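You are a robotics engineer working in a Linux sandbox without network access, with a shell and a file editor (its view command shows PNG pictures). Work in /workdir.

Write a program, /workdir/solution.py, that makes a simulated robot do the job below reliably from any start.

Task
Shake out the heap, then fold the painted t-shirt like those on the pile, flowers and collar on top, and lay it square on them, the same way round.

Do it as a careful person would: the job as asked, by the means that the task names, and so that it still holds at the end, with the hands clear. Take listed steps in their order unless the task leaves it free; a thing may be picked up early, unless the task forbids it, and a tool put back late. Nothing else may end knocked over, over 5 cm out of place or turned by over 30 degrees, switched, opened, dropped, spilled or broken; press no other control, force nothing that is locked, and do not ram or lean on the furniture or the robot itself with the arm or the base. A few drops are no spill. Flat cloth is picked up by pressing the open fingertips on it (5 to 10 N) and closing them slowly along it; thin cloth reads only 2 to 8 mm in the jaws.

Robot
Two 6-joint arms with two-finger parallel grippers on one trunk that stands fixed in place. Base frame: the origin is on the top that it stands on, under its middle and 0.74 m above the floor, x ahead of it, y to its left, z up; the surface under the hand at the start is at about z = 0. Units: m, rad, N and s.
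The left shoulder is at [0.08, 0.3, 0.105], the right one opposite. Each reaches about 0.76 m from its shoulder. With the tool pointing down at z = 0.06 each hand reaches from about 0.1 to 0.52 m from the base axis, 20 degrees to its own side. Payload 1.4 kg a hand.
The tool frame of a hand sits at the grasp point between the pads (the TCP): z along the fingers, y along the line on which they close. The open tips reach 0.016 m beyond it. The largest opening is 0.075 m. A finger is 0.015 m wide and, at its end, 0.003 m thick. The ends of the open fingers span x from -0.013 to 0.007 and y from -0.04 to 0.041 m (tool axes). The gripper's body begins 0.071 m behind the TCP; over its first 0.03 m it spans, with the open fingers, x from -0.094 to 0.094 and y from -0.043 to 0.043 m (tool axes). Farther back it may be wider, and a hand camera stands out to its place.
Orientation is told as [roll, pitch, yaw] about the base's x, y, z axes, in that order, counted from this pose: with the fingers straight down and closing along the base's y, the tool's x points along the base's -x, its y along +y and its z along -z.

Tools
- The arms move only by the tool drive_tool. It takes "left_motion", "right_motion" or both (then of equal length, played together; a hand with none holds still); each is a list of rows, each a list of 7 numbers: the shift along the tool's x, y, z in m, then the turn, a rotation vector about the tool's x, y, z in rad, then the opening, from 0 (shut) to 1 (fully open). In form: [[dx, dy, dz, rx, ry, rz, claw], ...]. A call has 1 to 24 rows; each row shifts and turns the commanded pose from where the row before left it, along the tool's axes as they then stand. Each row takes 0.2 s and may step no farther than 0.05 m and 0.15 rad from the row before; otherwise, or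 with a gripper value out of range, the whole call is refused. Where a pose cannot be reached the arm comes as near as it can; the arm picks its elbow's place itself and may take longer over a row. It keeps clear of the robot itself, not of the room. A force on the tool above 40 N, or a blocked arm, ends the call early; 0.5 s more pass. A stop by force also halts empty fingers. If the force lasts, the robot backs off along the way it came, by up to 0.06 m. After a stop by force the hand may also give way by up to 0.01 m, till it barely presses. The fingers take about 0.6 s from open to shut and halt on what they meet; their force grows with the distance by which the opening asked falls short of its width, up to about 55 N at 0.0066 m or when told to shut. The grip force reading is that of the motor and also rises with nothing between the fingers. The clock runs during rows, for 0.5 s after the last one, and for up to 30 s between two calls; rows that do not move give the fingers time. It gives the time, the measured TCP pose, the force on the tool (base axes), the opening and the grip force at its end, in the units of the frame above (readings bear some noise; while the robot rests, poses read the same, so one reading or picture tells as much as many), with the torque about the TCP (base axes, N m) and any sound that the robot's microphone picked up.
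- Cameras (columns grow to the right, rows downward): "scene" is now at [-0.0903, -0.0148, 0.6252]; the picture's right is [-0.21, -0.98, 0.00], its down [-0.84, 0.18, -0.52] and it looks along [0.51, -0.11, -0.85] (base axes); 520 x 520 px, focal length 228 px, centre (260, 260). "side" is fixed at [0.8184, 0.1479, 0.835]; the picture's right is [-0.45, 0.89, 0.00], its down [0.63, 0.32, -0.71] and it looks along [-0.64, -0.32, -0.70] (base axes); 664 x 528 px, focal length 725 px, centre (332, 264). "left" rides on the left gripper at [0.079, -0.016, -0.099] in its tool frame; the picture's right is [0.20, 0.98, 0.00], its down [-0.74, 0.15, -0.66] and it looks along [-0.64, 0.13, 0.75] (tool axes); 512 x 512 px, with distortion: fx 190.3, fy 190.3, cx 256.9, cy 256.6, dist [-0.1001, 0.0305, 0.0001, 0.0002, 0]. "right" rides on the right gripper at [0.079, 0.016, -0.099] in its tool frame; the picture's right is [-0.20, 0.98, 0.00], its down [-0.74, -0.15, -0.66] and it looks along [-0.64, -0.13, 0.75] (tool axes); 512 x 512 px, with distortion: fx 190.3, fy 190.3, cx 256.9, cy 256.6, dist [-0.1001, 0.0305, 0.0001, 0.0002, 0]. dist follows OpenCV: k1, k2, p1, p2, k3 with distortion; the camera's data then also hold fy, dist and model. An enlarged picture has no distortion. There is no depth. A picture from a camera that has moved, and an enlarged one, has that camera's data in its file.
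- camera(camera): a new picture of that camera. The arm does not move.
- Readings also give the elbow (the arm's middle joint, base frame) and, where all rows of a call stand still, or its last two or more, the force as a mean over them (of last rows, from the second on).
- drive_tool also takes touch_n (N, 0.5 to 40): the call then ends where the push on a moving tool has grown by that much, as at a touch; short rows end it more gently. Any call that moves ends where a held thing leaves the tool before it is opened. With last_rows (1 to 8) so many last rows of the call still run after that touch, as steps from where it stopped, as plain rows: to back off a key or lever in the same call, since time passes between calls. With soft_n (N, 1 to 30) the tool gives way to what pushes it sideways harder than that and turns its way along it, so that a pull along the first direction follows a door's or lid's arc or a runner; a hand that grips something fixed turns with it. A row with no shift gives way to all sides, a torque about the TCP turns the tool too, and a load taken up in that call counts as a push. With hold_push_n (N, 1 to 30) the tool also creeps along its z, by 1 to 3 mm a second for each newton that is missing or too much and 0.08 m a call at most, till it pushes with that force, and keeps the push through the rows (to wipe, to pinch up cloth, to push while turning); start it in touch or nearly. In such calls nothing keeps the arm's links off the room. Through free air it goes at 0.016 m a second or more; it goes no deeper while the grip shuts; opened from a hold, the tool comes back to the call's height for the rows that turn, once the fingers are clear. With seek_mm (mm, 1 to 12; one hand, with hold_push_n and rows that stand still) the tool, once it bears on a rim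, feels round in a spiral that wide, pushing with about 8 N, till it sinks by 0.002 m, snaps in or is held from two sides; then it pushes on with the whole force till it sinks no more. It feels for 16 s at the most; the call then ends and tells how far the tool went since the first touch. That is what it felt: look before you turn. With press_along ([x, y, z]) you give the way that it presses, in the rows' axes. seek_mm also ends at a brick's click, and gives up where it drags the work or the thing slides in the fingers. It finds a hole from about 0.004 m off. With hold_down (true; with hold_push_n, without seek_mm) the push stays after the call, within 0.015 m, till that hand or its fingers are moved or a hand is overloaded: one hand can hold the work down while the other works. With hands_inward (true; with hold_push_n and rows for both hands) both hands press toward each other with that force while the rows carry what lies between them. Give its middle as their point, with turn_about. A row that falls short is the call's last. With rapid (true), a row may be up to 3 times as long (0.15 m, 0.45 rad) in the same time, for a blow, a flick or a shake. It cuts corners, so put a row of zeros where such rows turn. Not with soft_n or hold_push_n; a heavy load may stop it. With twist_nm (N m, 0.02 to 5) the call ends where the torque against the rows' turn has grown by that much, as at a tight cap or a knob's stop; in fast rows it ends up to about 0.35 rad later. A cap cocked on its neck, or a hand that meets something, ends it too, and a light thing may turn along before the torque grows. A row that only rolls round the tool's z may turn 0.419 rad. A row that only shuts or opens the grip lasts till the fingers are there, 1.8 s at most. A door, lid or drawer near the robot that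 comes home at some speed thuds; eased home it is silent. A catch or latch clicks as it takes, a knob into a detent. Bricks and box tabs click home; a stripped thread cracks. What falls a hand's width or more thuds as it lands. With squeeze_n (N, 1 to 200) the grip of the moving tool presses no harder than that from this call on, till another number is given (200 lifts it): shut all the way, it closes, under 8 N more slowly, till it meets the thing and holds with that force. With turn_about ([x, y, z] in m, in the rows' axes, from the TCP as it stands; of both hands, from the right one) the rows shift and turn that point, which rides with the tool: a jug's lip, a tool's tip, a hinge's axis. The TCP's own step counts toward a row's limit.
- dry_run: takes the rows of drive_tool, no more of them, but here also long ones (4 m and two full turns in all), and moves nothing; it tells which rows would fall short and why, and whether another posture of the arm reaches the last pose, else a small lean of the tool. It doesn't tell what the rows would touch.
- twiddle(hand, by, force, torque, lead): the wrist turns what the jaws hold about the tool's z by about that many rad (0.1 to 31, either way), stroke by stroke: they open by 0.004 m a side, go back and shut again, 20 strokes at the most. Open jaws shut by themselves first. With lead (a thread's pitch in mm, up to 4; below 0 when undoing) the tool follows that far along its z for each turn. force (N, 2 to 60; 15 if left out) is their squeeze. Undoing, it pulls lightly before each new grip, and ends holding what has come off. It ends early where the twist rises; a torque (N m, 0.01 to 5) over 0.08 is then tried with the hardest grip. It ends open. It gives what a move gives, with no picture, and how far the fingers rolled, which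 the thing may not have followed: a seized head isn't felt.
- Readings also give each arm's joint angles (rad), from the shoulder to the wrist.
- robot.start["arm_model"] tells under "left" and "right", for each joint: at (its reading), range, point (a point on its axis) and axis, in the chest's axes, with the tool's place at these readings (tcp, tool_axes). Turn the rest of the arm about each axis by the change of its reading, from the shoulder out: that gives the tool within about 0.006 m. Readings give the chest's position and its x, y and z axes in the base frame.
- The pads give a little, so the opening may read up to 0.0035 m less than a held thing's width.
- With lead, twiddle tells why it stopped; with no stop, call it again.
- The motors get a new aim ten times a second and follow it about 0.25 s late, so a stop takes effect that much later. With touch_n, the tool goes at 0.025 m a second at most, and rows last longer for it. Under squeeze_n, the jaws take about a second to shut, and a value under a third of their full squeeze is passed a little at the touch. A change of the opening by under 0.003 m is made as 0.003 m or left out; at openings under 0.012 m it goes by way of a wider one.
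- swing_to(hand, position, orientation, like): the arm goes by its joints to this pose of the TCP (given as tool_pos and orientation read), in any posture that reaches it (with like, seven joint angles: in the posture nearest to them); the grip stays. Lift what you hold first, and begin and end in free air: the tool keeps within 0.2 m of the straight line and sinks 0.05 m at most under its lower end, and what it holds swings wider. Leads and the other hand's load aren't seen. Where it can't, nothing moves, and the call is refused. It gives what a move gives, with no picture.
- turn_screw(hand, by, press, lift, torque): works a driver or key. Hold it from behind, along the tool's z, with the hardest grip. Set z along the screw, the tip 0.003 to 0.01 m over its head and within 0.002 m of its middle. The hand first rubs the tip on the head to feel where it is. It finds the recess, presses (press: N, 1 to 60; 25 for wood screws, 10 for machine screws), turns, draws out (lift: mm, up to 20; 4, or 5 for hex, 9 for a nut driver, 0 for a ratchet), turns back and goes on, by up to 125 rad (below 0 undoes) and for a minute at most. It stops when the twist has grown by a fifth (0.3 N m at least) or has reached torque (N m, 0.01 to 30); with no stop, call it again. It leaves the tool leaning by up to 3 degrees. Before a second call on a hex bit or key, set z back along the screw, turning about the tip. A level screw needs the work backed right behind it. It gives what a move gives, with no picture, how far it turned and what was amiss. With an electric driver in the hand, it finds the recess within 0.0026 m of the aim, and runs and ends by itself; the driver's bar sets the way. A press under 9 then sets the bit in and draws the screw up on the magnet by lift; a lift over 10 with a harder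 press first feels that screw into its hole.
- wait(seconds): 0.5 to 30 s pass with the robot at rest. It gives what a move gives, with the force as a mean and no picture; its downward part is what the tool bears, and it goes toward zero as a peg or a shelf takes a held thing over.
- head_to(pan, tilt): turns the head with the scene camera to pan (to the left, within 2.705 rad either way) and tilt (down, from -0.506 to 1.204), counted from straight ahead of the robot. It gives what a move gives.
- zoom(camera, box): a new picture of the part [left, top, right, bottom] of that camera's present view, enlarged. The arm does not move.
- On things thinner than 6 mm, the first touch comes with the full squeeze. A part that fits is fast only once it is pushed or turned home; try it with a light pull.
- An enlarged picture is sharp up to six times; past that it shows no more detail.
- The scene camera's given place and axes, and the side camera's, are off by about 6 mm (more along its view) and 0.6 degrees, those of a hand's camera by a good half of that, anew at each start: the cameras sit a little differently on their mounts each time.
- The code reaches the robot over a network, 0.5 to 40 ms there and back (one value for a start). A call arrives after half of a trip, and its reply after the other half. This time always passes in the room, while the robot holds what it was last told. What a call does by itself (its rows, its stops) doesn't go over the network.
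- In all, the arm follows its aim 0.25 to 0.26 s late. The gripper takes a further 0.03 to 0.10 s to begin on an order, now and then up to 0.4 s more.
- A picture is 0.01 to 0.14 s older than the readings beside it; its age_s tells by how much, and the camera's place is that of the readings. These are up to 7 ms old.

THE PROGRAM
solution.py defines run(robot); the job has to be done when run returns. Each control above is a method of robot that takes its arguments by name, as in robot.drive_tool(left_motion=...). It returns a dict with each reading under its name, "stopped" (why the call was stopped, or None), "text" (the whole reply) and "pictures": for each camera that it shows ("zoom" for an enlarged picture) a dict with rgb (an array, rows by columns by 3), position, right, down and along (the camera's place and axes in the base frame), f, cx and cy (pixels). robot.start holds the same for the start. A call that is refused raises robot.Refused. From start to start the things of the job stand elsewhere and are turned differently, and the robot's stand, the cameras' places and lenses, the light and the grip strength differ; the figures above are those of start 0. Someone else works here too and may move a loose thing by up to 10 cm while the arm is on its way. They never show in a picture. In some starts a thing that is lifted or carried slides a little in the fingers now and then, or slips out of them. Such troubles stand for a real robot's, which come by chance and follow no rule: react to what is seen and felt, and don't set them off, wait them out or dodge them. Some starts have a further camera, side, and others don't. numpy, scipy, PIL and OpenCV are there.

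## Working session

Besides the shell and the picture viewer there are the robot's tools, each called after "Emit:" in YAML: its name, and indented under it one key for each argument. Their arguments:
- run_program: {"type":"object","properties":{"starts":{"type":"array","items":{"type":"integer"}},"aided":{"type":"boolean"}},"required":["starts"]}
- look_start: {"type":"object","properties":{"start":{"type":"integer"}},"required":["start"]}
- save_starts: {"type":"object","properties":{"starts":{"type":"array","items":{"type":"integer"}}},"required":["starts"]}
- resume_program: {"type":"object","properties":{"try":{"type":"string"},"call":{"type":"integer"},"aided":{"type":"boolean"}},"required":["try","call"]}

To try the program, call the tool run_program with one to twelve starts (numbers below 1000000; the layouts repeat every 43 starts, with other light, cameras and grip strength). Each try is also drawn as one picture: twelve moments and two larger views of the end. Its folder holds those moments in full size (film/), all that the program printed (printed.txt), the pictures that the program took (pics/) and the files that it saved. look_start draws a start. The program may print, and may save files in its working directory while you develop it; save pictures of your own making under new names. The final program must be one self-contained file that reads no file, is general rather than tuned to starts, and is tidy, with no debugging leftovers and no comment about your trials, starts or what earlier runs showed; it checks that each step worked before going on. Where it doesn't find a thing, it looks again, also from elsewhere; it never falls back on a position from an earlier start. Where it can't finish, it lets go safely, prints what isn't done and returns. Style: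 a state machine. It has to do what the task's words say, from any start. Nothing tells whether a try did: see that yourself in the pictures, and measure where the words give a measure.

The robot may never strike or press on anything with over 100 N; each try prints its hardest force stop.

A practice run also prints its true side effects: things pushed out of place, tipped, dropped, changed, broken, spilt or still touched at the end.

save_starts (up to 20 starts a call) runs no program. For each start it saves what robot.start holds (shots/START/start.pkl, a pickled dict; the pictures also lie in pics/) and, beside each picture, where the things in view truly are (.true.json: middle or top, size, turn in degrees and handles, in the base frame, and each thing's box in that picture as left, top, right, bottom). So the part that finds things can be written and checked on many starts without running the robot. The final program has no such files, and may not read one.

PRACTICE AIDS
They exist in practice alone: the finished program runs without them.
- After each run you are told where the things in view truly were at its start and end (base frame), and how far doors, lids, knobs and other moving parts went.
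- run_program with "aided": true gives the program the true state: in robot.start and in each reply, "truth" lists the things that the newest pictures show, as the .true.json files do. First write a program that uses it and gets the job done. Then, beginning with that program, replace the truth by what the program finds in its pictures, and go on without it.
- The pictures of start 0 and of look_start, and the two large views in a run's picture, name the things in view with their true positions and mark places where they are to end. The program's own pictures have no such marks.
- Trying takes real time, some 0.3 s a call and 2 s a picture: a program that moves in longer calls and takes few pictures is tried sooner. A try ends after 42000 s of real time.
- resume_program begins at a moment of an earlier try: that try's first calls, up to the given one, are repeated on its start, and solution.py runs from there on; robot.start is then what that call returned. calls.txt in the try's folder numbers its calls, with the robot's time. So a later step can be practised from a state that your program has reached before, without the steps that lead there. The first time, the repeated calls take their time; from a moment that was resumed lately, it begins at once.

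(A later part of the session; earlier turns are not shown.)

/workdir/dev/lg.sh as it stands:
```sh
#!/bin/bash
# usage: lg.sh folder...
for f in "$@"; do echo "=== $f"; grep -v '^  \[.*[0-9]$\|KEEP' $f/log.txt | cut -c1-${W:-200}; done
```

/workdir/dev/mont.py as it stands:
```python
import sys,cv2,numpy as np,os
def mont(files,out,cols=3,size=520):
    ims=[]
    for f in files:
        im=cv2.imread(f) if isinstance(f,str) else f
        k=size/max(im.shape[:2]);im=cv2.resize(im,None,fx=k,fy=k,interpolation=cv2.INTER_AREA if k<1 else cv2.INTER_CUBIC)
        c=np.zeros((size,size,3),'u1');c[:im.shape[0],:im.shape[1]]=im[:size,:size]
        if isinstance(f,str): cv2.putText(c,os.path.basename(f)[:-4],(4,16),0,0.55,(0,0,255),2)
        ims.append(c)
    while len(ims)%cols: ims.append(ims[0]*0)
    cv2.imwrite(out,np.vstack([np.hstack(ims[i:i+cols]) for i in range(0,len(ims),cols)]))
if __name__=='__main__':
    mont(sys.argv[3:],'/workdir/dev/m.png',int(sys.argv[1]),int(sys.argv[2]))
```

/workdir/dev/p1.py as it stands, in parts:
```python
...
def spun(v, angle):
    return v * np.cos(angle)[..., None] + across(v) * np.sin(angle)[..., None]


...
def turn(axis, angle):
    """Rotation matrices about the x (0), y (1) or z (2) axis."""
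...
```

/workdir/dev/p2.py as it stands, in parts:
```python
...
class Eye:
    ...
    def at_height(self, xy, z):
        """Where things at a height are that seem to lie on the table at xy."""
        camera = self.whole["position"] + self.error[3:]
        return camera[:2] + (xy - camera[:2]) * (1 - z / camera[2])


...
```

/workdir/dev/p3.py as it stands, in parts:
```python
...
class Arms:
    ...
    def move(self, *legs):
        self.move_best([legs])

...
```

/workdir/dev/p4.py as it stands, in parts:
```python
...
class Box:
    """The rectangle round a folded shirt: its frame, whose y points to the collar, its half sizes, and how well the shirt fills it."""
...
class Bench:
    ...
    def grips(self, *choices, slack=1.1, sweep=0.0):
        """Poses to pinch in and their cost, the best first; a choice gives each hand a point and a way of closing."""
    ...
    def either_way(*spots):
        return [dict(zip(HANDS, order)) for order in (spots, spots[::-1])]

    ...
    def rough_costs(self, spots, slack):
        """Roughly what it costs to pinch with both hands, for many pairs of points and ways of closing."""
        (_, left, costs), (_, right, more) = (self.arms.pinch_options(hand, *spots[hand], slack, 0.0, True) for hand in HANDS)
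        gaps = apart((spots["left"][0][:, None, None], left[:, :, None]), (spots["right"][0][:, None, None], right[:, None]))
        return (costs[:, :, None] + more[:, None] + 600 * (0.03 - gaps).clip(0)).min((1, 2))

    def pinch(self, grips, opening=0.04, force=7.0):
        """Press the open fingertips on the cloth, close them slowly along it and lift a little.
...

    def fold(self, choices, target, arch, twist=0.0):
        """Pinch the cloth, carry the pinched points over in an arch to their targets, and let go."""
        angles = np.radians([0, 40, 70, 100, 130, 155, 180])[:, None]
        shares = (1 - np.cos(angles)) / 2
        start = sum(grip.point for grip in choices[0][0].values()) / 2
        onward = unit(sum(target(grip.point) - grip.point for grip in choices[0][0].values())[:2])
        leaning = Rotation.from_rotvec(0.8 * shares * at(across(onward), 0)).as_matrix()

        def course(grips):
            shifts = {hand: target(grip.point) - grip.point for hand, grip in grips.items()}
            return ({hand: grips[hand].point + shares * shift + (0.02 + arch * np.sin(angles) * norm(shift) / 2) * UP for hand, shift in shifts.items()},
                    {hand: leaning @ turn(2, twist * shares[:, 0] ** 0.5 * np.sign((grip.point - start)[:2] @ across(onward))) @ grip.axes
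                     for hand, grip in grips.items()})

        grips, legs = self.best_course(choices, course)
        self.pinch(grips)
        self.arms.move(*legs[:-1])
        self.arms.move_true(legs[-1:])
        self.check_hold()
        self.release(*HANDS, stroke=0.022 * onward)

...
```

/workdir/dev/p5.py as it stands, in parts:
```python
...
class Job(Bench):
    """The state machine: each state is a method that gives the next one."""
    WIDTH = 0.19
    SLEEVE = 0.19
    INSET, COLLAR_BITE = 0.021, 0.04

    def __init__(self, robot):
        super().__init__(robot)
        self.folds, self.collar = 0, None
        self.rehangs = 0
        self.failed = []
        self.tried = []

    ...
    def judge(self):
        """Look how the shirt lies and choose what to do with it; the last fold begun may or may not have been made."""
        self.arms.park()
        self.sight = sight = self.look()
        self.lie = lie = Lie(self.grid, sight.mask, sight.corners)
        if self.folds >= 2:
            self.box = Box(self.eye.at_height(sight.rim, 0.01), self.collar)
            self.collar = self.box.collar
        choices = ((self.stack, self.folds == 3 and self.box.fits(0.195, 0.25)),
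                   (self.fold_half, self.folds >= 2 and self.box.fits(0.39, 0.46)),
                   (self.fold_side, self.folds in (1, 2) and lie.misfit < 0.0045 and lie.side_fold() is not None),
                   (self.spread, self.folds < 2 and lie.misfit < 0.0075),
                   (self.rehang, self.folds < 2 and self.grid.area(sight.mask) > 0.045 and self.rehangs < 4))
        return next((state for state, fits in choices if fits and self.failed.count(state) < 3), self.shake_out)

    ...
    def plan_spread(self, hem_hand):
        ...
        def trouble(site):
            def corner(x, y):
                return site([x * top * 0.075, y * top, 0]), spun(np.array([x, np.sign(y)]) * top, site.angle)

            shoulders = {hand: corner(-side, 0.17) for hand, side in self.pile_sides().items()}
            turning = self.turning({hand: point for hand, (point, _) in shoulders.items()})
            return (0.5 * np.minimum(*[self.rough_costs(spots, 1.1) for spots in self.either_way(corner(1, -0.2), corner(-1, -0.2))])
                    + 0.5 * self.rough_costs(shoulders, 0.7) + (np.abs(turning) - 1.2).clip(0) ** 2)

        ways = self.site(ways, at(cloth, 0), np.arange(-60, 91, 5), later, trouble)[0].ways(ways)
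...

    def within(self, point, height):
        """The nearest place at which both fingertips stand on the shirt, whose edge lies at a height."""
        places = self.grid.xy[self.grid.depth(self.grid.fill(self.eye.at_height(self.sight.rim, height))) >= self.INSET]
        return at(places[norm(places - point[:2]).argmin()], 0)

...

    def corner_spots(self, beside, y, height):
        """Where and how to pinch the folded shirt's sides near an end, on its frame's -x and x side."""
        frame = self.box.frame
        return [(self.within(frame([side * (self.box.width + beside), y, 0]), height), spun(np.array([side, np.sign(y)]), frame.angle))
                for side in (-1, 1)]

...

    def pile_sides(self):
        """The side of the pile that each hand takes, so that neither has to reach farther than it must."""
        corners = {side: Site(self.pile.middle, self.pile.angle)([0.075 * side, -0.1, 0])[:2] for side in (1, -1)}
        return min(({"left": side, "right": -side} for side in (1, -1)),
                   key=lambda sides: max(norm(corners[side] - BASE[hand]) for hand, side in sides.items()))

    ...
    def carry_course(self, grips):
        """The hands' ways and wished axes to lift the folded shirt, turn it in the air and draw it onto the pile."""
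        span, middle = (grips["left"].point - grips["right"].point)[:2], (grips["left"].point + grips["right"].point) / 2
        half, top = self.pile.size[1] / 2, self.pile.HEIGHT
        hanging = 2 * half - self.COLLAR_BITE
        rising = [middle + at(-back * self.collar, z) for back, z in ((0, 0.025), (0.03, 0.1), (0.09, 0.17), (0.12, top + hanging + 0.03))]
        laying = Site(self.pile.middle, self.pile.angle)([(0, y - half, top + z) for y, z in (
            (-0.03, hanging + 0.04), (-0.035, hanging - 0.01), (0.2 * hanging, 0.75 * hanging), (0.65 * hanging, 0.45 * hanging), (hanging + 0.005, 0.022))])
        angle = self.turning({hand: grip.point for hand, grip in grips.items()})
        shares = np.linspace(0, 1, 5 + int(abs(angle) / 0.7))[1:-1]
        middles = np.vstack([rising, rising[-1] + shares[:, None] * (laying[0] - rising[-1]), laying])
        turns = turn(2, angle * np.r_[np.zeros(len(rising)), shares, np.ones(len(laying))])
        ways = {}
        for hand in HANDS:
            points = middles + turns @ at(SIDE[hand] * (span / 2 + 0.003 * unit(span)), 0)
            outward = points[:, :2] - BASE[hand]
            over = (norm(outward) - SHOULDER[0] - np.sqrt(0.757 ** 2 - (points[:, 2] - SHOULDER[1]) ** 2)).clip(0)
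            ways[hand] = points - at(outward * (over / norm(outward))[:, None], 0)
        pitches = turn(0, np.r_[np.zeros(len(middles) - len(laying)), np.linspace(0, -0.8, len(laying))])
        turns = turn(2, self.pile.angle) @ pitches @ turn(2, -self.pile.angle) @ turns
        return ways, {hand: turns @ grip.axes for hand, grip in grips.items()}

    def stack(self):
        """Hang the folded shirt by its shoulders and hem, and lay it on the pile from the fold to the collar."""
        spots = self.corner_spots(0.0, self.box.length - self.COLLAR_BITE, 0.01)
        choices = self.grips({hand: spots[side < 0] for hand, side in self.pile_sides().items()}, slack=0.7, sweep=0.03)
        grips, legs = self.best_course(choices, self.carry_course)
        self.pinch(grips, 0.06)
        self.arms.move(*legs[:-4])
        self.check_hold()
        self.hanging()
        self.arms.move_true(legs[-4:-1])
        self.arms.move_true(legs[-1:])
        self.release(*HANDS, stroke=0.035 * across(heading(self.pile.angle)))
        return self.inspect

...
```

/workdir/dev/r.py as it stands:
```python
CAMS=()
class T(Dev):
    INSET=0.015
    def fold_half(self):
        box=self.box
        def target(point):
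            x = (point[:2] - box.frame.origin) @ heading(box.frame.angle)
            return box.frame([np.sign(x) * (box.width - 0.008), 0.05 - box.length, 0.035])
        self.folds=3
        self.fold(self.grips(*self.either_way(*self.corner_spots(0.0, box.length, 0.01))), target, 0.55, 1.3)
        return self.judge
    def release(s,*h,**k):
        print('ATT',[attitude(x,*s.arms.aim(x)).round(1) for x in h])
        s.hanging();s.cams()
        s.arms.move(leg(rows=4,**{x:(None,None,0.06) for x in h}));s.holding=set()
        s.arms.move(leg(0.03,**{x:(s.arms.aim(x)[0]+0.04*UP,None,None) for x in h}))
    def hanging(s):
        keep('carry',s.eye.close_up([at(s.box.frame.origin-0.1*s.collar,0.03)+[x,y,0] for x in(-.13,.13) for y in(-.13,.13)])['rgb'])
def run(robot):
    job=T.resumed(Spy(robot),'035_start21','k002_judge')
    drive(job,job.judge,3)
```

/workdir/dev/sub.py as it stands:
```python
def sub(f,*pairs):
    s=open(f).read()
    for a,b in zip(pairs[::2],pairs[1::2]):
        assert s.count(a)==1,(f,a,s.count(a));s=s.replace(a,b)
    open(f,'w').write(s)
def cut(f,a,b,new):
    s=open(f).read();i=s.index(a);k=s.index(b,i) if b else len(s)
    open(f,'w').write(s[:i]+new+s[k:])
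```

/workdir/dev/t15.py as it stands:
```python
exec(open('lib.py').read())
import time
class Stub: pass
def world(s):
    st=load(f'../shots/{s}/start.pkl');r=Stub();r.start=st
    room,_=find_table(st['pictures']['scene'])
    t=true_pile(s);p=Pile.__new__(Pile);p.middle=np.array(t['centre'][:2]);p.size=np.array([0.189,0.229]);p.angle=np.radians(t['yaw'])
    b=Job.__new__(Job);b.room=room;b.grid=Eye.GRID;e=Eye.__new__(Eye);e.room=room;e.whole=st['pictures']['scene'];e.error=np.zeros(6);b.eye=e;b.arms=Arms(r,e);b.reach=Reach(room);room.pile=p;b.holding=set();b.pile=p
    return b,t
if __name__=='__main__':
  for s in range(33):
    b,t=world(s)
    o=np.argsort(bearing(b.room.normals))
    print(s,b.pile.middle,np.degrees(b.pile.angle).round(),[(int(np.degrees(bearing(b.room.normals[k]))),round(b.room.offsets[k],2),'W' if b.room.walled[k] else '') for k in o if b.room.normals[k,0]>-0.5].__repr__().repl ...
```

```bash
cd /workdir/dev && cat p2.py; cat v.sh z.py
```

```text
# ------------------------------------------------------------------ vision

class Grid:
    """A view from straight above: rows run against x, columns against y."""

    def __init__(self, x_range, y_range, step):
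        self.step = step
        self.corner = np.array([x_range[1], y_range[1]])
        rows, cols = np.mgrid[:round((x_range[1] - x_range[0]) / step), :round((y_range[1] - y_range[0]) / step)]
        self.xy = self.corner - step * np.stack([rows, cols], -1)
        self.shape = rows.shape

    def cell(self, xy):
        return (self.corner - np.asarray(xy)[..., :2]) / self.step

    def sample(self, image, xy):
        cell = np.moveaxis(self.cell(xy), -1, 0)
        flat = ndimage.map_coordinates(image.astype(np.float32, copy=False), cell.reshape(2, -1), order=1, mode="nearest")
        return flat.reshape(cell.shape[1:])

    def fill(self, polygon):
        mask = np.zeros(self.shape, np.uint8)
        cv2.fillPoly(mask, [np.round(self.cell(polygon)[:, ::-1] * 16).astype(np.int32)], 1, shift=4)
        return mask > 0

    def depth(self, mask):
        """Signed distance to the mask's rim, positive inside."""
        inner, outer = (cv2.distanceTransform(m.astype(np.uint8), cv2.DIST_L2, 5) for m in (mask, ~mask))
        return np.where(mask, inner - 0.5, 0.5 - outer).clip(-1e3, 1e3) * np.float32(self.step)

    def outline(self, mask):
        """The largest outer contour, counterclockwise from above."""
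        contours = cv2.findContours(mask.astype(np.uint8), cv2.RETR_EXTERNAL, cv2.CHAIN_APPROX_NONE)[0]
        return self.corner - self.step * max(contours, key=cv2.contourArea)[:, 0, ::-1]

    def area(self, mask):
        return mask.sum() * self.step ** 2


def project(picture, points, error=np.zeros(6)):
    """Pixels of points; error is the turn and shift of the camera on its mount."""
    d = (points - picture["position"] - error[3:]) @ Rotation.from_rotvec(error[:3]).as_matrix()
    depth = np.maximum(d @ picture["along"], 1e-3)
    return np.stack([d @ picture["right"] / depth * picture["f"] + picture["cx"],
                     d @ picture["down"] / depth * picture["f"] + picture["cy"]], -1)


def top_view(picture, grid, z=0.0, error=np.zeros(6)):
    """The picture laid on a level plane, and where on that plane it shows anything."""
    pixels = project(picture, np.dstack([grid.xy, np.full(grid.shape, z)]), error).astype(np.float32)
    height, width = picture["rgb"].shape[:2]
    seen = ((pixels > 0) & (pixels < [width - 1, height - 1])).all(-1)
    return cv2.remap(picture["rgb"], pixels, None, cv2.INTER_LINEAR, borderMode=cv2.BORDER_REPLICATE), seen


def hues(rgb, blur=1.0):
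    """Blueness and greenness, which shade does not change."""
    red, green, blue = np.moveaxis(np.log(cv2.GaussianBlur(rgb.astype(np.float32), (0, 0), blur) + 8), -1, 0)
    return blue - red, green - (blue + red) / 2


def blobs(mask, least):
    """The connected parts of at least so many cells, the largest first."""
    count, labels, stats, _ = cv2.connectedComponentsWithStats(mask.astype(np.uint8))
    order = 1 + np.argsort(-stats[1:, cv2.CC_STAT_AREA])
    return [labels == i for i in order if stats[i, cv2.CC_STAT_AREA] >= least]


def morph(mask, operation, radius):
    kernel = cv2.getStructuringElement(cv2.MORPH_ELLIPSE, (2 * radius + 1, 2 * radius + 1))
    return cv2.morphologyEx(mask.astype(np.uint8), operation, kernel) > 0


def find_table(picture):
    """The room around the table, and the blueness of the table top in this light."""
    grid = Grid((-0.6, 1.2), (-1.0, 1.0), 0.006)
    rgb, seen = top_view(picture, grid)
    blue, green = hues(rgb, 1.5)
    x, y = np.moveaxis(grid.xy, -1, 0)
    near = seen & (np.abs(x - 0.08) < 0.1) & (np.abs(y) < 0.18) & (blue < np.median(blue[seen]) + 0.15)
    near &= rgb[..., 1] > 0.7 * np.median(rgb[..., 1][near])
    table_blue = np.median(blue[near])
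    blue, green = blue - table_blue, green - np.median(green[near])
    lit = seen & (rgb[..., 1] > 0.6 * np.median(rgb[..., 1][near])) & (blue < 0.12)
    votes = np.where((blue > -0.09) & (green > -0.028), 1.0, -1.0)[lit][::3]
    points = grid.xy[lit][::3]

    def rectangle(angle):
        normals = np.array([heading(angle + k * np.pi / 2) for k in range(4)])
        spans, offsets, steps = points @ normals.T, np.full(4, 0.3), np.arange(0, 1.2, 0.005)
        for k in list(range(4)) * 2:
            within = (np.delete(spans - offsets, k, 1) < 0).all(1)
            gain = np.cumsum(np.histogram(spans[within, k], steps, weights=votes[within])[0])
            offsets[k] = steps[1 + np.argmax(gain)]
        return votes[(spans < offsets).all(1)].sum(), angle, normals, offsets

    rough = max(map(rectangle, np.radians(np.arange(0, 90, 5))), key=lambda r: r[0])[1]
    normals, offsets = max(map(rectangle, rough + np.radians(np.arange(-3, 3.1, 0.5))), key=lambda r: r[0])[2:]
    beyond = grid.xy @ normals.T - offsets
    walled = np.zeros(4, bool)
    for k in range(4):
        strip = (beyond[..., k] > 0.02) & (beyond[..., k] < 0.1) & (np.delete(beyond, k, -1) < 0).all(-1)
        floor = (blue[strip & seen] < -0.1).sum()
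        shown = (strip & seen).sum()
        walled[k] = floor <= 0.15 * shown and (shown > 0.1 * strip.sum() or normals[k, 0] > -0.3)
    return Room(normals, offsets, walled), table_blue


def find_fingertip(picture, tip, pointing):
    """The pixel where the shut fingers end, as a sharp dark wedge near the given point; None if unclear."""
    expected = project(picture, tip)
    way = unit(expected - project(picture, tip - 0.05 * pointing))
    millimetre = np.array([way, across(way)]) * 0.001 * picture["f"] / norm(tip - picture["position"])
    pixels = expected + np.moveaxis(np.mgrid[-50:50:0.5, -50:50:0.5], 0, -1) @ millimetre
    light = np.log(cv2.GaussianBlur(picture["rgb"].max(2).astype(np.float32), (0, 0), 1.5) + 8)
    light = cv2.remap(light, pixels.astype(np.float32), None, cv2.INTER_LINEAR, borderMode=cv2.BORDER_REPLICATE)

    def beside(ahead, aside):
        return light[44 + 2 * ahead:156 + 2 * ahead, 44 + 2 * aside:156 + 2 * aside]

    inside = np.max([beside(-1, 0), beside(-3, -1), beside(-3, 1), beside(-6, 0), beside(-12, 0), beside(-20, 0)], 0)
    ahead = np.min([beside(2, 0), beside(2, -4), beside(2, 4), beside(6, 0)], 0)
    flanks = np.min([beside(-2, -10), beside(-2, 10), beside(-7, -14), beside(-7, 14)], 0)
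    contrast = np.minimum(ahead, flanks + 0.1) - inside
    if contrast.max() < 0.22:
        return None
    row, col = 44 + np.array(np.unravel_index(contrast.argmax(), contrast.shape))
    slope = np.gradient(light[row - 8:row - 3].mean(0))
    edges = col - 24 + np.argmin(slope[col - 24:col]), col + np.argmax(slope[col:col + 24])
    return pixels[row, sum(edges) // 2] if 8 < edges[1] - edges[0] < 30 else None


class Eye:
    """The scene camera, which looks at the table through enlarged pictures."""
    GRID = Grid((-0.16, 0.86), (-0.62, 0.62), 0.002)

    def __init__(self, robot):
        self.robot = robot
        self.error = np.zeros(6)
        self.face(0.0, 0.98)
        self.room, self.table_blue = find_table(self.whole)

    def face(self, pan, tilt):
        self.robot.head_to(pan=pan, tilt=tilt)
        self.whole = self.robot.camera(camera="scene")["pictures"]["scene"]

    def close_up(self, points):
        """An enlarged picture that holds all the points."""
        pixels = project(self.whole, np.asarray(points), self.error)
        size = np.array(self.whole["rgb"].shape[1::-1])
        half = np.minimum(np.ptp(pixels, axis=0).max() / 2 + 2, size / 2)
        middle = np.clip((pixels.min(0) + pixels.max(0)) / 2, half, size - half)
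        box = [float(v) for v in (*(middle - half), *(middle + half))]
        return self.robot.zoom(camera="scene", box=box)["pictures"]["zoom"]

    def uncovered(self, points, balls, radii):
        """By what angle points stand clear of the balls in the picture."""
        rays, rims = points - self.whole["position"], balls - self.whole["position"]
        cosines = (rays / norm(rays)[..., None]) @ (rims / norm(rims)[:, None]).T
        return (np.arccos(cosines.clip(-1, 1)) - radii / norm(rims)).min(-1)

    def view(self, middle=(0.33, 0.0), radius=0.5):
        ring = [at(np.asarray(middle) + radius * heading(a), 0) for a in np.arange(12) * np.pi / 6]
        return View(self, self.close_up(ring))

    def sees_flowers(self, points):
        """Whether there is yellow paint about the points."""
        picture = self.close_up(points)
        columns, rows = project(picture, points, self.error).T
        blue, green = (ndimage.map_coordinates(hue, [rows, columns], order=1) for hue in hues(picture["rgb"]))
        blue -= self.table_blue
        return np.mean((blue < -0.25) & (green > 0.08)) > 0.01 and np.mean(blue > 0.47) > 0.5

    def onto_table(self, points):
        """Where raised points seem to lie on the table."""
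        camera = self.whole["position"] + self.error[3:]
        return (camera + (points - camera) * camera[2] / (camera[2] - points[..., 2:]))[..., :2]

    def at_height(self, xy, z):
        """Where things at a height are that seem to lie on the table at xy."""
        camera = self.whole["position"] + self.error[3:]
        return camera[:2] + (xy - camera[:2]) * (1 - z / camera[2])


class View:
    """One picture laid on the table, split into cloth and painted flowers."""

    def __init__(self, eye, picture):
        self.grid, self.picture = eye.GRID, picture
        self.rgb, self.seen = top_view(picture, self.grid, 0.0, eye.error)
        blue, green = hues(self.rgb, 0.7)
        blue -= eye.table_blue
        cloth = morph(self.seen & (blue > 0.47), cv2.MORPH_OPEN, 1)
        self.yellow = self.seen & (blue < -0.25) & (green > 0.08) & morph(cloth, cv2.MORPH_DILATE, 6)
        self.cloth = ndimage.binary_fill_holes(morph(cloth | self.yellow, cv2.MORPH_CLOSE, 2))


class Pile:
    """The folded shirts: a box whose own y axis points to the collar."""
    HEIGHT = 0.042

    def __init__(self, eye, view):
        self.eye = eye
        fits = []
        for part in blobs(view.cloth, 5000):
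            flowers = eye.at_height(view.grid.xy[part & view.yellow], self.HEIGHT)
            if len(flowers) > 100:
                fits.append((*self.fit(view.grid, part), flowers))
        if not fits or min(fit[0] for fit in fits) > 0.007:
            raise Setback("the pile is not to be seen")
        _, (x, y, angle, width, length), flowers = min(fits, key=lambda fit: fit[0])
        if width > length:
            angle, width, length = angle + np.pi / 2, length, width
        self.middle, self.size = np.array([x, y]), np.array([width, length]) + 0.012
        self.angle = angle + np.pi * ((flowers.mean(0) - self.middle) @ across(heading(angle)) > 0)
        self.flowers = (flowers[::len(flowers) // 80] - self.middle) @ self.axes

    @property
    def axes(self):
        return turn(2, self.angle)[:2, :2]

    def shadow(self, x, y, angle, width, length, heights=(0.022, 0.032)):
        """Where the box's eight corners seem to lie on the table."""
        corners = np.array([[1, 1], [-1, 1], [-1, -1], [1, -1]]) * [width / 2, length / 2] @ turn(2, angle)[:2, :2].T + [x, y]
        return np.vstack([self.eye.onto_table(at(corners, z)) for z in heights])

    def fit(self, grid, part):
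        rim = grid.outline(part)[::3]
        (x, y), (width, length), degrees = cv2.minAreaRect(self.eye.at_height(rim, self.HEIGHT / 2).astype(np.float32))

        def misfit(box):
            ways = np.array([heading(box[2] + k * np.pi / 2) for k in range(4)])
            return (rim @ ways.T - (self.shadow(*box) @ ways.T).max(0)).max(1)

        box = least_squares(misfit, [x, y, np.radians(degrees), width, length], loss="cauchy", f_scale=0.002, max_nfev=25).x
        return np.abs(misfit(box)).mean(), box

    def follow(self, view):
        """Find the pile again by its flowers, in case it has been moved; gives the share of them that shows."""
        yellow = cv2.GaussianBlur(view.yellow.astype(np.float32), (0, 0), 1.0)

        def shown(poses):
            flowers = poses[:, None, :2] + spun(self.flowers, poses[:, 2:])
            return view.grid.sample(yellow, self.eye.onto_table(at(flowers, self.HEIGHT))).mean(1)

        pose = np.r_[self.middle, self.angle]
        searches = [np.mgrid[-0.009:0.01:0.0015, -0.009:0.01:0.0015, -0.1:0.11:0.025]]
        if shown(pose[None])[0] < 0.55:
            searches.insert(0, np.mgrid[-0.128:0.13:0.008, -0.128:0.13:0.008, -0.6:0.61:0.15])
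        for steps in searches:
            poses = pose + steps.reshape(3, -1).T
            shares = shown(poses)
            pose = poses[shares.argmax()]
        if shares.max() > 0.6:
            self.middle, self.angle = pose[:2], pose[2]
        return shares.max()

    def mask(self, grid):
        points = self.shadow(*self.middle, self.angle, *(self.size + 0.014), (0.0, 0.036))
        return grid.fill(cv2.convexHull(points.astype(np.float32))[:, 0])

    def distance(self, xy):
        """How far points lie from the pile; below zero on it."""
        return (np.abs((np.asarray(xy)[..., :2] - self.middle) @ self.axes) - self.size / 2).max(-1)

    def clearance(self, points):
        """How far points are from the pile with one more shirt on it."""
        return np.hypot(self.distance(points).clip(0), (points[..., 2] - self.HEIGHT - 0.025).clip(0))


class Lie:
    """How the shirt lies: its flat pattern, placed on the table and folded over along one line at most.

    The pattern's x runs across the shirt and its y from the hem up to the collar.
    """
    SPOTS = {"nape": (0.0, -0.015), "neck": (0.054, 0.0), "shoulder": (0.145, -0.032), "cuff": (0.25, -0.1),
             "undercuff": (0.2, -0.185), "armpit": (0.16, -0.165), "hem": (0.16, -0.43)}
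    INWARD = {"shoulder": (-0.44, -0.9), "cuff": (-0.96, -0.27), "hem": (-0.71, 0.71)}
    OUTLINE = np.array([*SPOTS.values(), *[(-x, y) for x, y in SPOTS.values()][:0:-1]])
    GRID = Grid((-0.5, 0.5), (-0.7, 0.3), 0.004)
    DEPTH = GRID.depth(GRID.fill(OUTLINE)) - 0.002
    RIM = GRID.outline(DEPTH > 0)[::6]

    def __init__(self, grid, mask, corners):
        rim = grid.outline(mask)
        self.rim = rim[np.linspace(0, len(rim) - 1, 90).astype(int)]
        self.grid, self.depth = grid, grid.depth(mask)
        hull = cv2.approxPolyDP(cv2.convexHull(rim.astype(np.float32)), 0.008, True)[:, 0]
        edges = np.roll(hull, -1, 0) - hull
        lines = [(bearing(-across(e)), (rim @ unit(-across(e))).max() - 0.004) for e in edges[np.argsort(-norm(edges))[:4]]]
        guesses = []
        for point, inward, _ in corners[:6]:
            for i in (3, 4, 6, -3, -4, -6):
                before, tip, after = self.OUTLINE[[i - 1, i, i + 1]]
                angle = bearing(inward) - bearing(unit(before - tip) + unit(after - tip))
                guesses += [(*(point - spun(tip, angle)), angle, *line) for line in [(0.0, 2.0), *lines]]
        fits = np.array(guesses or [(*rim[0], 0.0, 0.0, 2.0)])
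        for count in (len(fits), len(fits), 60, 60, 20, 20, 20, 8, 8, 8, 8, 8):
            gaps = self.gaps(fits[:count, None] + 0.003 * np.eye(6, 5, -1))
            slopes = (gaps[:, 1:] - gaps[:, :1]) / 0.003
            weighted = slopes / (1 + (gaps[:, :1] / (0.03 if count > 20 else 0.008)) ** 2)
            fits = fits[:count] - np.linalg.solve(weighted @ slopes.swapaxes(1, 2) + np.diag([0.3, 0.3, 0.02, 0.02, 0.3]),
                                                  weighted @ gaps[:, 0, :, None])[..., 0]
            misfits = np.abs(self.gaps(fits)).clip(0, 0.04).mean(-1)
            fits = fits[np.argsort(misfits)]
        self.fit, self.misfit = fits[0], misfits.min()

    @staticmethod
    def beyond(fit, xy):
        """How far points of the table lie beyond the fold, and their mirror images."""
        normal = heading(fit[..., 3:4])
        over = (xy * normal).sum(-1) - fit[..., 4:5]
        return over, xy - 2 * over[..., None] * normal

    @classmethod
    def placed(cls, fit, points):
        """Where points of the pattern lie on the table."""
        xy = spun(points, fit[..., 2:3]) + fit[..., None, :2]
        over, mirrored = cls.beyond(fit, xy)
        return np.where(over[..., None] > 0, mirrored, xy)

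    @classmethod
    def within(cls, fit, xy):
        """How deep points of the table lie in the unfolded pattern."""
        return cls.GRID.sample(cls.DEPTH, spun(xy - fit[..., None, :2], -fit[..., 2:3]))

    def gaps(self, fit):
        """How far the seen outline is from the model's, and the model's rim outside the seen cloth."""
        over, mirrored = self.beyond(fit, self.rim)
        inside = np.minimum(np.maximum(self.within(fit, self.rim), self.within(fit, mirrored)), -over)
        return np.concatenate([inside, self.grid.sample(self.depth, self.placed(fit, self.RIM)).clip(None, 0)], -1)

    def unfolded(self, point):
        return spun(point, self.fit[2]) + self.fit[:2]

    def turned_over(self, point):
        return self.beyond(self.fit, self.unfolded(point)[None])[0][0] > 0

    def lies_free(self, point):
        """Whether a point of the pattern has no other layer over or under it."""
        over, mirrored = self.beyond(self.fit, self.unfolded(point)[None])
        return abs(over[0]) < 0.05 or self.within(self.fit, mirrored)[0] < -0.012

    def side_fold(self):
        """The side (1 or -1) that is folded over about as far as on the pile, or None."""
        normal = heading(self.fit[3] - self.fit[2])
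        offset = self.fit[4] - heading(self.fit[3]) @ self.fit[:2]
        if abs(normal[0]) < 0.9:
            return None
        places = (offset - normal[1] * np.array([0.0, -0.43])) / normal[0]
        return np.sign(places[0]) if np.abs(np.abs(places) - 0.092).max() < 0.03 else None
#!/bin/bash
# usage: v.sh run  (log without calls, and all kept pictures)
cd /workdir/dev; W=${W:-260} ./lg.sh ../runs/$1* | grep -v '^TRUTH\|^LOOK\|^FINAL'
fs=(); for f in ../runs/$1*/k*.jpg; do p=${f%.jpg}.pkl; if [ -f $p ] && [[ $f != *inspect* ]]; then fs+=($p); else fs+=($f); fi; done
python3 z.py ${C:-3} ${S:-400} "${fs[@]:${F:-0}}"
"""usage: z.py cols size files  (pkl -> close-up of the shirt, jpg as it is)"""
import sys,pickle,cv2,numpy as np
from mont import mont
ims=[]
for f in sys.argv[3:]:
    if not f.endswith('.pkl'): ims.append(f);continue
    d=pickle.load(open(f,'rb'));im=d['pic']['rgb'][...,::-1]
    b=cv2.morphologyEx((im[...,0].astype(int)-im[...,2]>45).astype('u1'),cv2.MORPH_OPEN,np.ones((3,3)))
    n,l,st,c=cv2.connectedComponentsWithStats(b);x,y,w,h,_=st[1+st[1:,4].argmax()];r=max(w,h)//2+12;cx,cy=x+w//2,y+h//2
    im=im[max(cy-r,0):cy+r,max(cx-r,0):cx+r]
    im=np.ascontiguousarray(np.clip(im*1.35,0,255).astype('u1'));cv2.putText(im,f.split('/')[-2].replace('start','s')+' '+f.split('/')[-1][1:4],(3,12),0,r/500+0.1,(0,0,255),1)
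    ims.append(im)
mont(ims,'m.png',int(sys.argv[1]),int(sys.argv[2]))
```

View /workdir/start0/pics/000_scene.png

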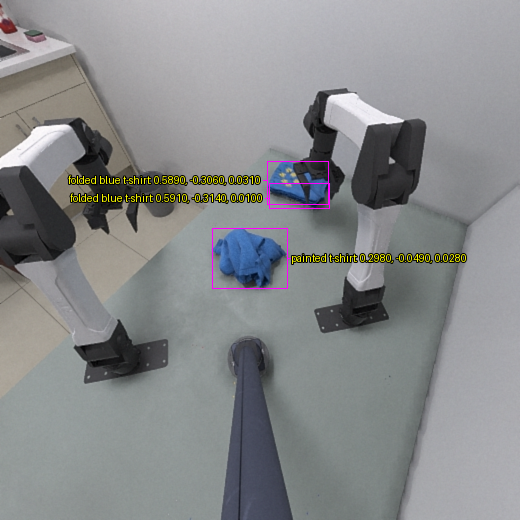

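```bash
cd /workdir/dev && ls ../runs/03[3-7]*/k*.jpg; python3 z.py 4 380 ../runs/035_start21/k002_judge.pkl $(ls ../runs/035*/k*.pkl | tail -1) $(ls ../runs/036*/k*.jpg | tail -3) $(ls ../runs/037*/k*.jpg | tail -3)
```

```text
../runs/033_start21/k001_stack.jpg
../runs/033_start21/k002_cams.jpg
../runs/033_start21/k003_carry.jpg
../runs/033_start21/k004_cams.jpg
../runs/033_start21/k005_inspect.jpg
../runs/034_start21/k001_judge.jpg
../runs/034_start21/k002_hang.jpg
../runs/034_start21/k003_judge.jpg
../runs/034_start21/k004_fold_half.jpg
../runs/034_start21/k005_judge.jpg
../runs/035_start21/k001_judge.jpg
../runs/035_start21/k002_judge.jpg
../runs/035_start21/k003_cams.jpg
../runs/035_start21/k004_cams.jpg
../runs/035_start21/k005_judge.jpg
../runs/036_start21/k001_judge.jpg
../runs/036_start21/k002_carry.jpg
../runs/036_start21/k003_cams.jpg
../runs/036_start21/k004_carry.jpg
../runs/036_start21/k005_judge.jpg
../runs/037_start21/k001_judge.jpg
../runs/037_start21/k002_carry.jpg
../runs/037_start21/k003_cams.jpg
../runs/037_start21/k004_carry.jpg
../runs/037_start21/k005_judge.jpg
```

View /workdir/dev/m.png

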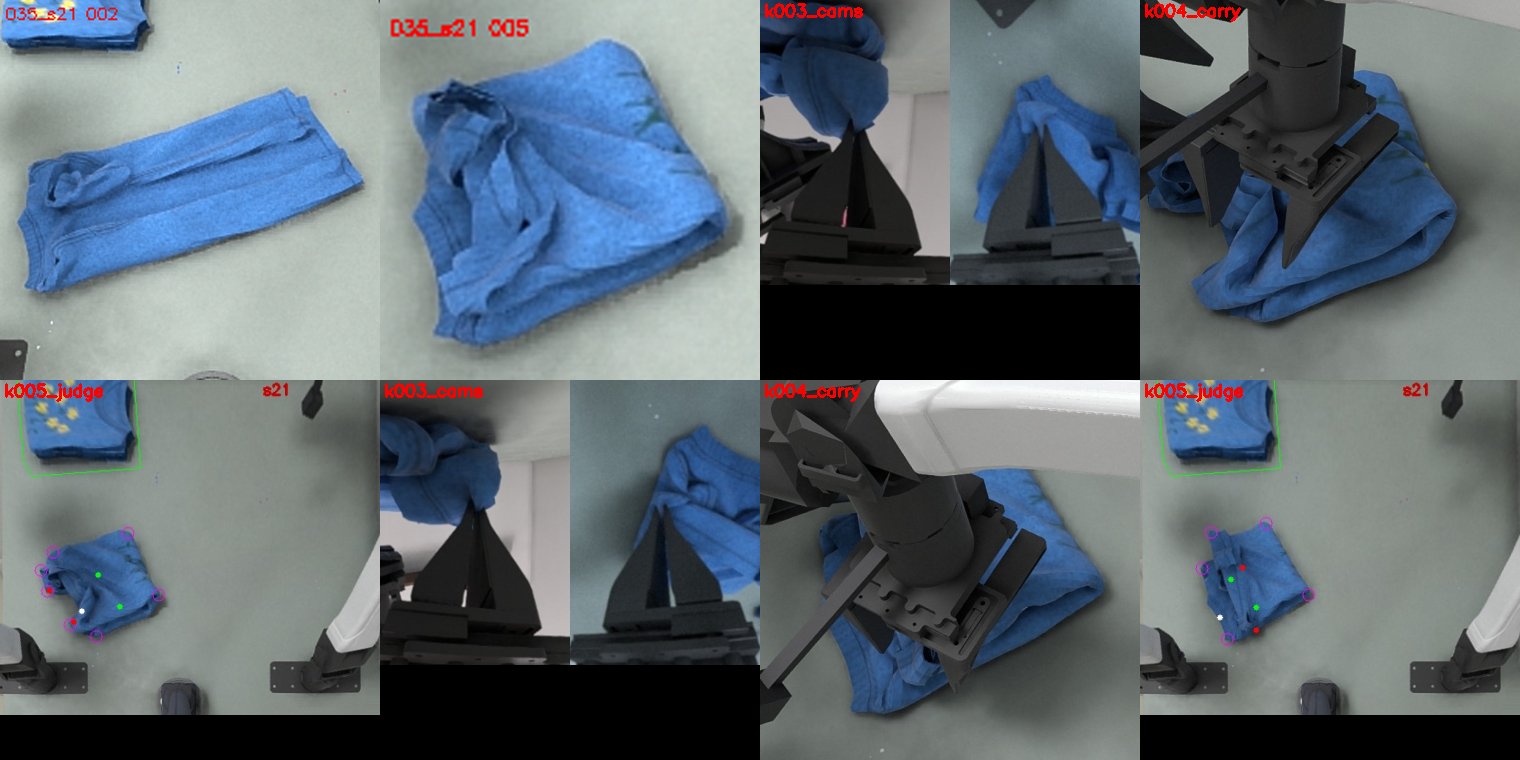

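```bash
cd /workdir/dev && cp p5.py old_p5_A2.txt && cat sub.py && cat t31.py && cat lg.sh && grep -n "KEEP\|STATE\|SITE\|PINCH" ../runs/034_start21/log.txt | cut -c1-220; grep -n "PINCH\|course\|ATT" ../runs/037_start21/log.txt | cut -c1-220
```

```text
def sub(f,*pairs):
    s=open(f).read()
    for a,b in zip(pairs[::2],pairs[1::2]):
        assert s.count(a)==1,(f,a,s.count(a));s=s.replace(a,b)
    open(f,'w').write(s)
def cut(f,a,b,new):
    s=open(f).read();i=s.index(a);k=s.index(b,i) if b else len(s)
    open(f,'w').write(s[:i]+new+s[k:])
from t15 import *
import sys,builtins,io,contextlib
for s in map(int,sys.argv[1:]):
    j,_=world(s)
    for h in HANDS: j.arms.sent[h]=(np.array([0.35,0.33*SIDE[h],0.16]),DOWN)
    for hem in('right','left'):
        got=[];j.site=lambda *a:(got.append(Bench.site(j,*a)),got[-1])[1]
        t=time.process_time();j.plan_spread(hem);t=time.process_time()-t;S,c=got[0];top=-SIDE[hem];collar=top*across(heading(S.angle))
        j.collar=collar;sp=lambda y:[(S([sd*top*0.075,y*top,0]),collar*np.sign(y)+sd*top*heading(S.angle)) for sd in(-1,1)]
        def tl(G):
            o=[]
            for h in HANDS:
                side=unit(G[h].point-G[OTHER[h]].point)[:2];end=collar*np.sign((G[h].point[:2]-S.origin)@collar);d=G[h].axes[:2,1]
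                o.append('%.1f/%d'%(np.arccos(-G[h].axes[2,2]),round((np.degrees(np.arctan2(d@side,d@end))+45)%180-45)))
            return ' '.join(o)
        out=[]
        def pin(g,*a): out.append(tl(g));raise Setback('')
        j.pinch=pin;buf=io.StringIO()
        with contextlib.redirect_stdout(buf):
            try: j.fold(j.grips(*j.either_way(*sp(-0.2)),slack=1.0,sweep=0.023),lambda p:p+at(0.365*collar,0.012),0.7)
            except Setback as e: out.append(str(e)[:9])
            try: out.append(tl(j.best_course(j.grips({h:sp(0.17)[sd<0] for h,sd in j.pile_sides().items()},slack=0.7,sweep=0.03),j.carry_course)[0]))
            except Setback as e: out.append(str(e)[:9])
        builtins.print(s,hem[0],S.origin.round(2),'dir',int(np.degrees(bearing(collar))),'site %.1f cpu %d'%(c,t),out,[' '.join(l.split()[1:4]) for l in buf.getvalue().split('\n') if l][-1:])
#!/bin/bash
# usage: lg.sh folder...
for f in "$@"; do echo "=== $f"; grep -v '^  \[.*[0-9]$\|KEEP' $f/log.txt | cut -c1-${W:-200}; done
1:STATE judge call 121 t 0 wall 2
4:KEEP k001_judge 122
5:STATE spread call 122 t 0 wall 4
6:SITE ['right', 'left'] [0.285 0.03 ] 20.0 1.69 cpu 8.35
7:PINCH {'left': (array([0.339, 0.162]), array([ 0.  , -0.  ,  0.93])), 'right': (array([ 0.432, -0.186]), array([ 0.  , -0.  ,  0.73]))}
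20:KEEP k002_hang 
27:STATE judge call 133 t 212.8 wall 130
32:KEEP k003_judge 135
33:STATE fold_side call 135 t 214.1 wall 132
38:PINCH {'left': (array([0.412, 0.234]), array([ 0.  , -0.  ,  0.71])), 'right': (array([ 0.493, -0.081]), array([ 0.1 , -0.18, -1.07]))}
53:STATE fold_half call 142 t 229.5 wall 202
58:KEEP k004_fold_half 144
65:PINCH {'left': (array([ 0.426, -0.094]), array([0.4 , 0.11, 0.25])), 'right': (array([ 0.301, -0.169]), array([-0.21, -0.36,  1.03]))}
75:STATE recover call 148 t 241.6 wall 241
78:STATE judge call 149 t 244.0 wall 250
83:KEEP k005_judge 151
84:STATE spread call 151 t 246.6 wall 252
7:  course 1.5 1.8 0.071 [[0.4, 0.2, 0.4], [0.0, 0.2, -1.7]]
8:  course 2.3 2.4 0.0 [[0.4, 0.4, 0.8], [-0.1, -0.3, 1.3]]
9:  course 3.5 4.0 0.0 [[0.6, 0.0, 0.0], [0.0, -0.1, 1.8]]
10:  course 5.3 3.0 0.0 [[0.7, -0.1, -0.1], [0.2, -0.3, -1.0]]
11:PINCH {'left': (array([ 0.426, -0.098]), array([0.37, 0.38, 0.75])), 'right': (array([ 0.306, -0.162]), array([-0.09, -0.3 ,  1.27]))}
```

```bash
cd /workdir/dev && cat > /tmp/ed.py <<'E'
import sys;sys.path.insert(0,'.')
from sub import *
sub('p5.py','''            shoulders = {hand: corner(-side, 0.17) for hand, side in self.pile_sides().items()}
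            turning = self.turning({hand: point for hand, (point, _) in shoulders.items()})
            return (0.5 * np.minimum(*[self.rough_costs(spots, 1.1) for spots in self.either_way(corner(1, -0.2), corner(-1, -0.2))])
                    + 0.5 * self.rough_costs(shoulders, 0.7) + (np.abs(turning) - 1.2).clip(0) ** 2)
''','''            hem = {hand: corner(-side, -0.195) for hand, side in self.pile_sides().items()}
            turning = self.turning({hand: point for hand, (point, _) in hem.items()})
            return (0.5 * np.minimum(*[self.rough_costs(spots, 1.1) for spots in self.either_way(corner(1, 0.195), corner(-1, 0.195))])
                    + 0.5 * self.rough_costs(hem, 0.9) + (np.abs(turning) - 1.2).clip(0) ** 2)
''',
'''    def within(self, point, height):''','''    def within(self, point, height, inset=INSET):''',
'''>= self.INSET]''','''>= inset]''',
'''    def corner_spots(self, beside, y, height):''','''    def corner_spots(self, height, inset):''',
'''near an end, on its''','''near the collar, on its''',
'''self.within(frame([side * (self.box.width + beside), y, 0]), height), spun(np.array([side, np.sign(y)]), frame.angle))''',
'''self.within(frame([side * self.box.width, self.box.length, 0]), height, inset), spun(np.array([side, 1]), frame.angle))''',
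'''        spots = self.corner_spots(0.0, self.box.length - self.COLLAR_BITE, 0.01)
        choices = self.grips({hand: spots[side < 0] for hand, side in self.pile_sides().items()}, slack=0.7, sweep=0.03)''',
'''        spots = self.corner_spots(0.015, 0.02)
        choices = self.grips({hand: spots[side > 0] for hand, side in self.pile_sides().items()}, slack=0.9, sweep=0.03)''',
'''        pitches = turn(0, np.r_[np.zeros(len(middles) - len(laying)), np.linspace(0, -0.8, len(laying))])
        turns = turn(2, self.pile.angle) @ pitches @ turn(2, -self.pile.angle) @ turns
''','',
'''    INSET, COLLAR_BITE = 0.021, 0.04''','''    INSET, COLLAR_BITE = 0.021, 0.03''')
cut('p5.py','    def fold_half(self):','    def pile_sides','''    def fold_half(self):
        """Fold the collar down onto the hem."""
        box = self.box

        def target(point):
            x, y = spun(point[:2] - box.frame.origin, -box.frame.angle)
            return box.frame([x + np.sign(x) * 0.008, -y - 0.015, 0.015])

        self.folds = 3
        self.fold(self.grips(*self.either_way(*self.corner_spots(0.007, 0.014))), target, 0.55, opening=0.03)
        return self.judge

''')
sub('p4.py','def fold(self, choices, target, arch, twist=0.0):','def fold(self, choices, target, arch, twist=0.0, opening=0.04):','''        self.pinch(grips)
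        self.arms.move(*legs[:-1])''','''        self.pinch(grips, opening)
        self.arms.move(*legs[:-1])''')
sub('p5.py','''            self.box = Box(self.eye.at_height(sight.rim, 0.01), self.collar)
            self.collar = self.box.collar
''','''            self.box = Box(self.eye.at_height(sight.rim, 0.01), self.collar)
            self.collar = self.box.collar
            if self.box.length < 0.15 and len(sight.flowers) and (sight.flowers.mean(0) - sight.middle) @ self.collar > 0:
                self.box = Box(self.eye.at_height(sight.rim, 0.015), -self.collar)
                self.collar = self.box.collar
''')
E
python3 /tmp/ed.py && cat t15.py && sed -i 's/either_way(\*sp(-0.2)),slack=1.0,sweep=0.023),lambda p:p+at(0.365\*collar,0.012),0.7)/either_way(*sp(0.195))),lambda p:p+at(-0.405*collar+0.1*((p[:2]-S.origin)@across(collar))*across(collar),0.015),0.55)/; s/j.grips({h:sp(0.17)\[sd<0\] for h,sd in j.pile_sides().items()},slack=0.7/setattr(j,"collar",-collar) or j.grips({h:sp(-0.195)[sd<0] for h,sd in j.pile_sides().items()},slack=0.9/; s/for hem in(.right.,.left.)/for hem in("right",)/' t31.py && ./mk.sh e3.py r.py && (python3 t31.py 0 2 3 7 9 11 > a.txt & python3 t31.py 13 16 21 22 27 31 > b.txt; wait; cat a.txt b.txt)
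```

```text
exec(open('lib.py').read())
import time
class Stub: pass
def world(s):
    st=load(f'../shots/{s}/start.pkl');r=Stub();r.start=st
    room,_=find_table(st['pictures']['scene'])
    t=true_pile(s);p=Pile.__new__(Pile);p.middle=np.array(t['centre'][:2]);p.size=np.array([0.189,0.229]);p.angle=np.radians(t['yaw'])
    b=Job.__new__(Job);b.room=room;b.grid=Eye.GRID;e=Eye.__new__(Eye);e.room=room;e.whole=st['pictures']['scene'];e.error=np.zeros(6);b.eye=e;b.arms=Arms(r,e);b.reach=Reach(room);room.pile=p;b.holding=set();b.pile=p
    return b,t
if __name__=='__main__':
  for s in range(33):
    b,t=world(s)
    o=np.argsort(bearing(b.room.normals))
    print(s,b.pile.middle,np.degrees(b.pile.angle).round(),[(int(np.degrees(bearing(b.room.normals[k]))),round(b.room.offsets[k],2),'W' if b.room.walled[k] else '') for k in o if b.room.normals[k,0]>-0.5].__repr__().replace('np.float64',''),[round(float(b.room.clearance(b.arms.balls(h))),3) for h in HANDS])
built
0 r [ 0.33 -0.04] dir 85 site 2.9 cpu 8 ['0.2/105 0.4/-45', '', '0.5/105 0.0/95'] ['3.4 16.0 0.0']
2 r [0.26 0.  ] dir 115 site 4.0 cpu 8 ['0.0/65 0.4/75', '', 'the hands'] ['5.5 56.1 0.092']
3 r [0.26 0.  ] dir 115 site 3.6 cpu 8 ['0.0/65 0.4/75', '', 'the hands'] ['4.5 57.4 0.085']
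7 r [0.29 0.03] dir 90 site 6.0 cpu 7 ['0.0/95 0.5/85', '', 'the hands'] ['6.5 6.1 0.002']
9 r [0.27 0.02] dir 120 site 7.8 cpu 8 ['0.0/75 0.4/75', '', 'the hands'] ['3.4 30.7 0.04']
11 r [0.27 0.02] dir 120 site 5.0 cpu 7 ['0.0/75 0.4/75', '', 'the hands'] ['5.2 11.9 0.111']
13 r [0.27 0.02] dir 120 site 3.5 cpu 8 ['0.0/75 0.4/75', '', '0.5/85 0.2/85'] ['5.2 13.4 0.013']
16 r [0.27 0.  ] dir 100 site 3.1 cpu 8 ['the hands', 'the hands'] ['3.6 13.3 0.019']
21 r [0.29 0.02] dir 115 site 1.9 cpu 8 ['0.1/65 0.4/95', '', 'the hands'] ['3.8 34.8 0.026']
22 r [0.26 0.  ] dir 115 site 3.3 cpu 7 ['0.0/65 0.4/75', '', 'the hands'] ['4.5 54.0 0.084']
27 r [0.26 0.  ] dir 115 site 10.8 cpu 8 ['0.0/65 0.4/75', '', 'the hands'] ['9.1 58.1 0.099']
31 r [0.26 0.  ] dir 115 site 5.1 cpu 7 ['0.0/65 0.4/75', '', 'the hands'] ['7.7 59.8 0.092']
```

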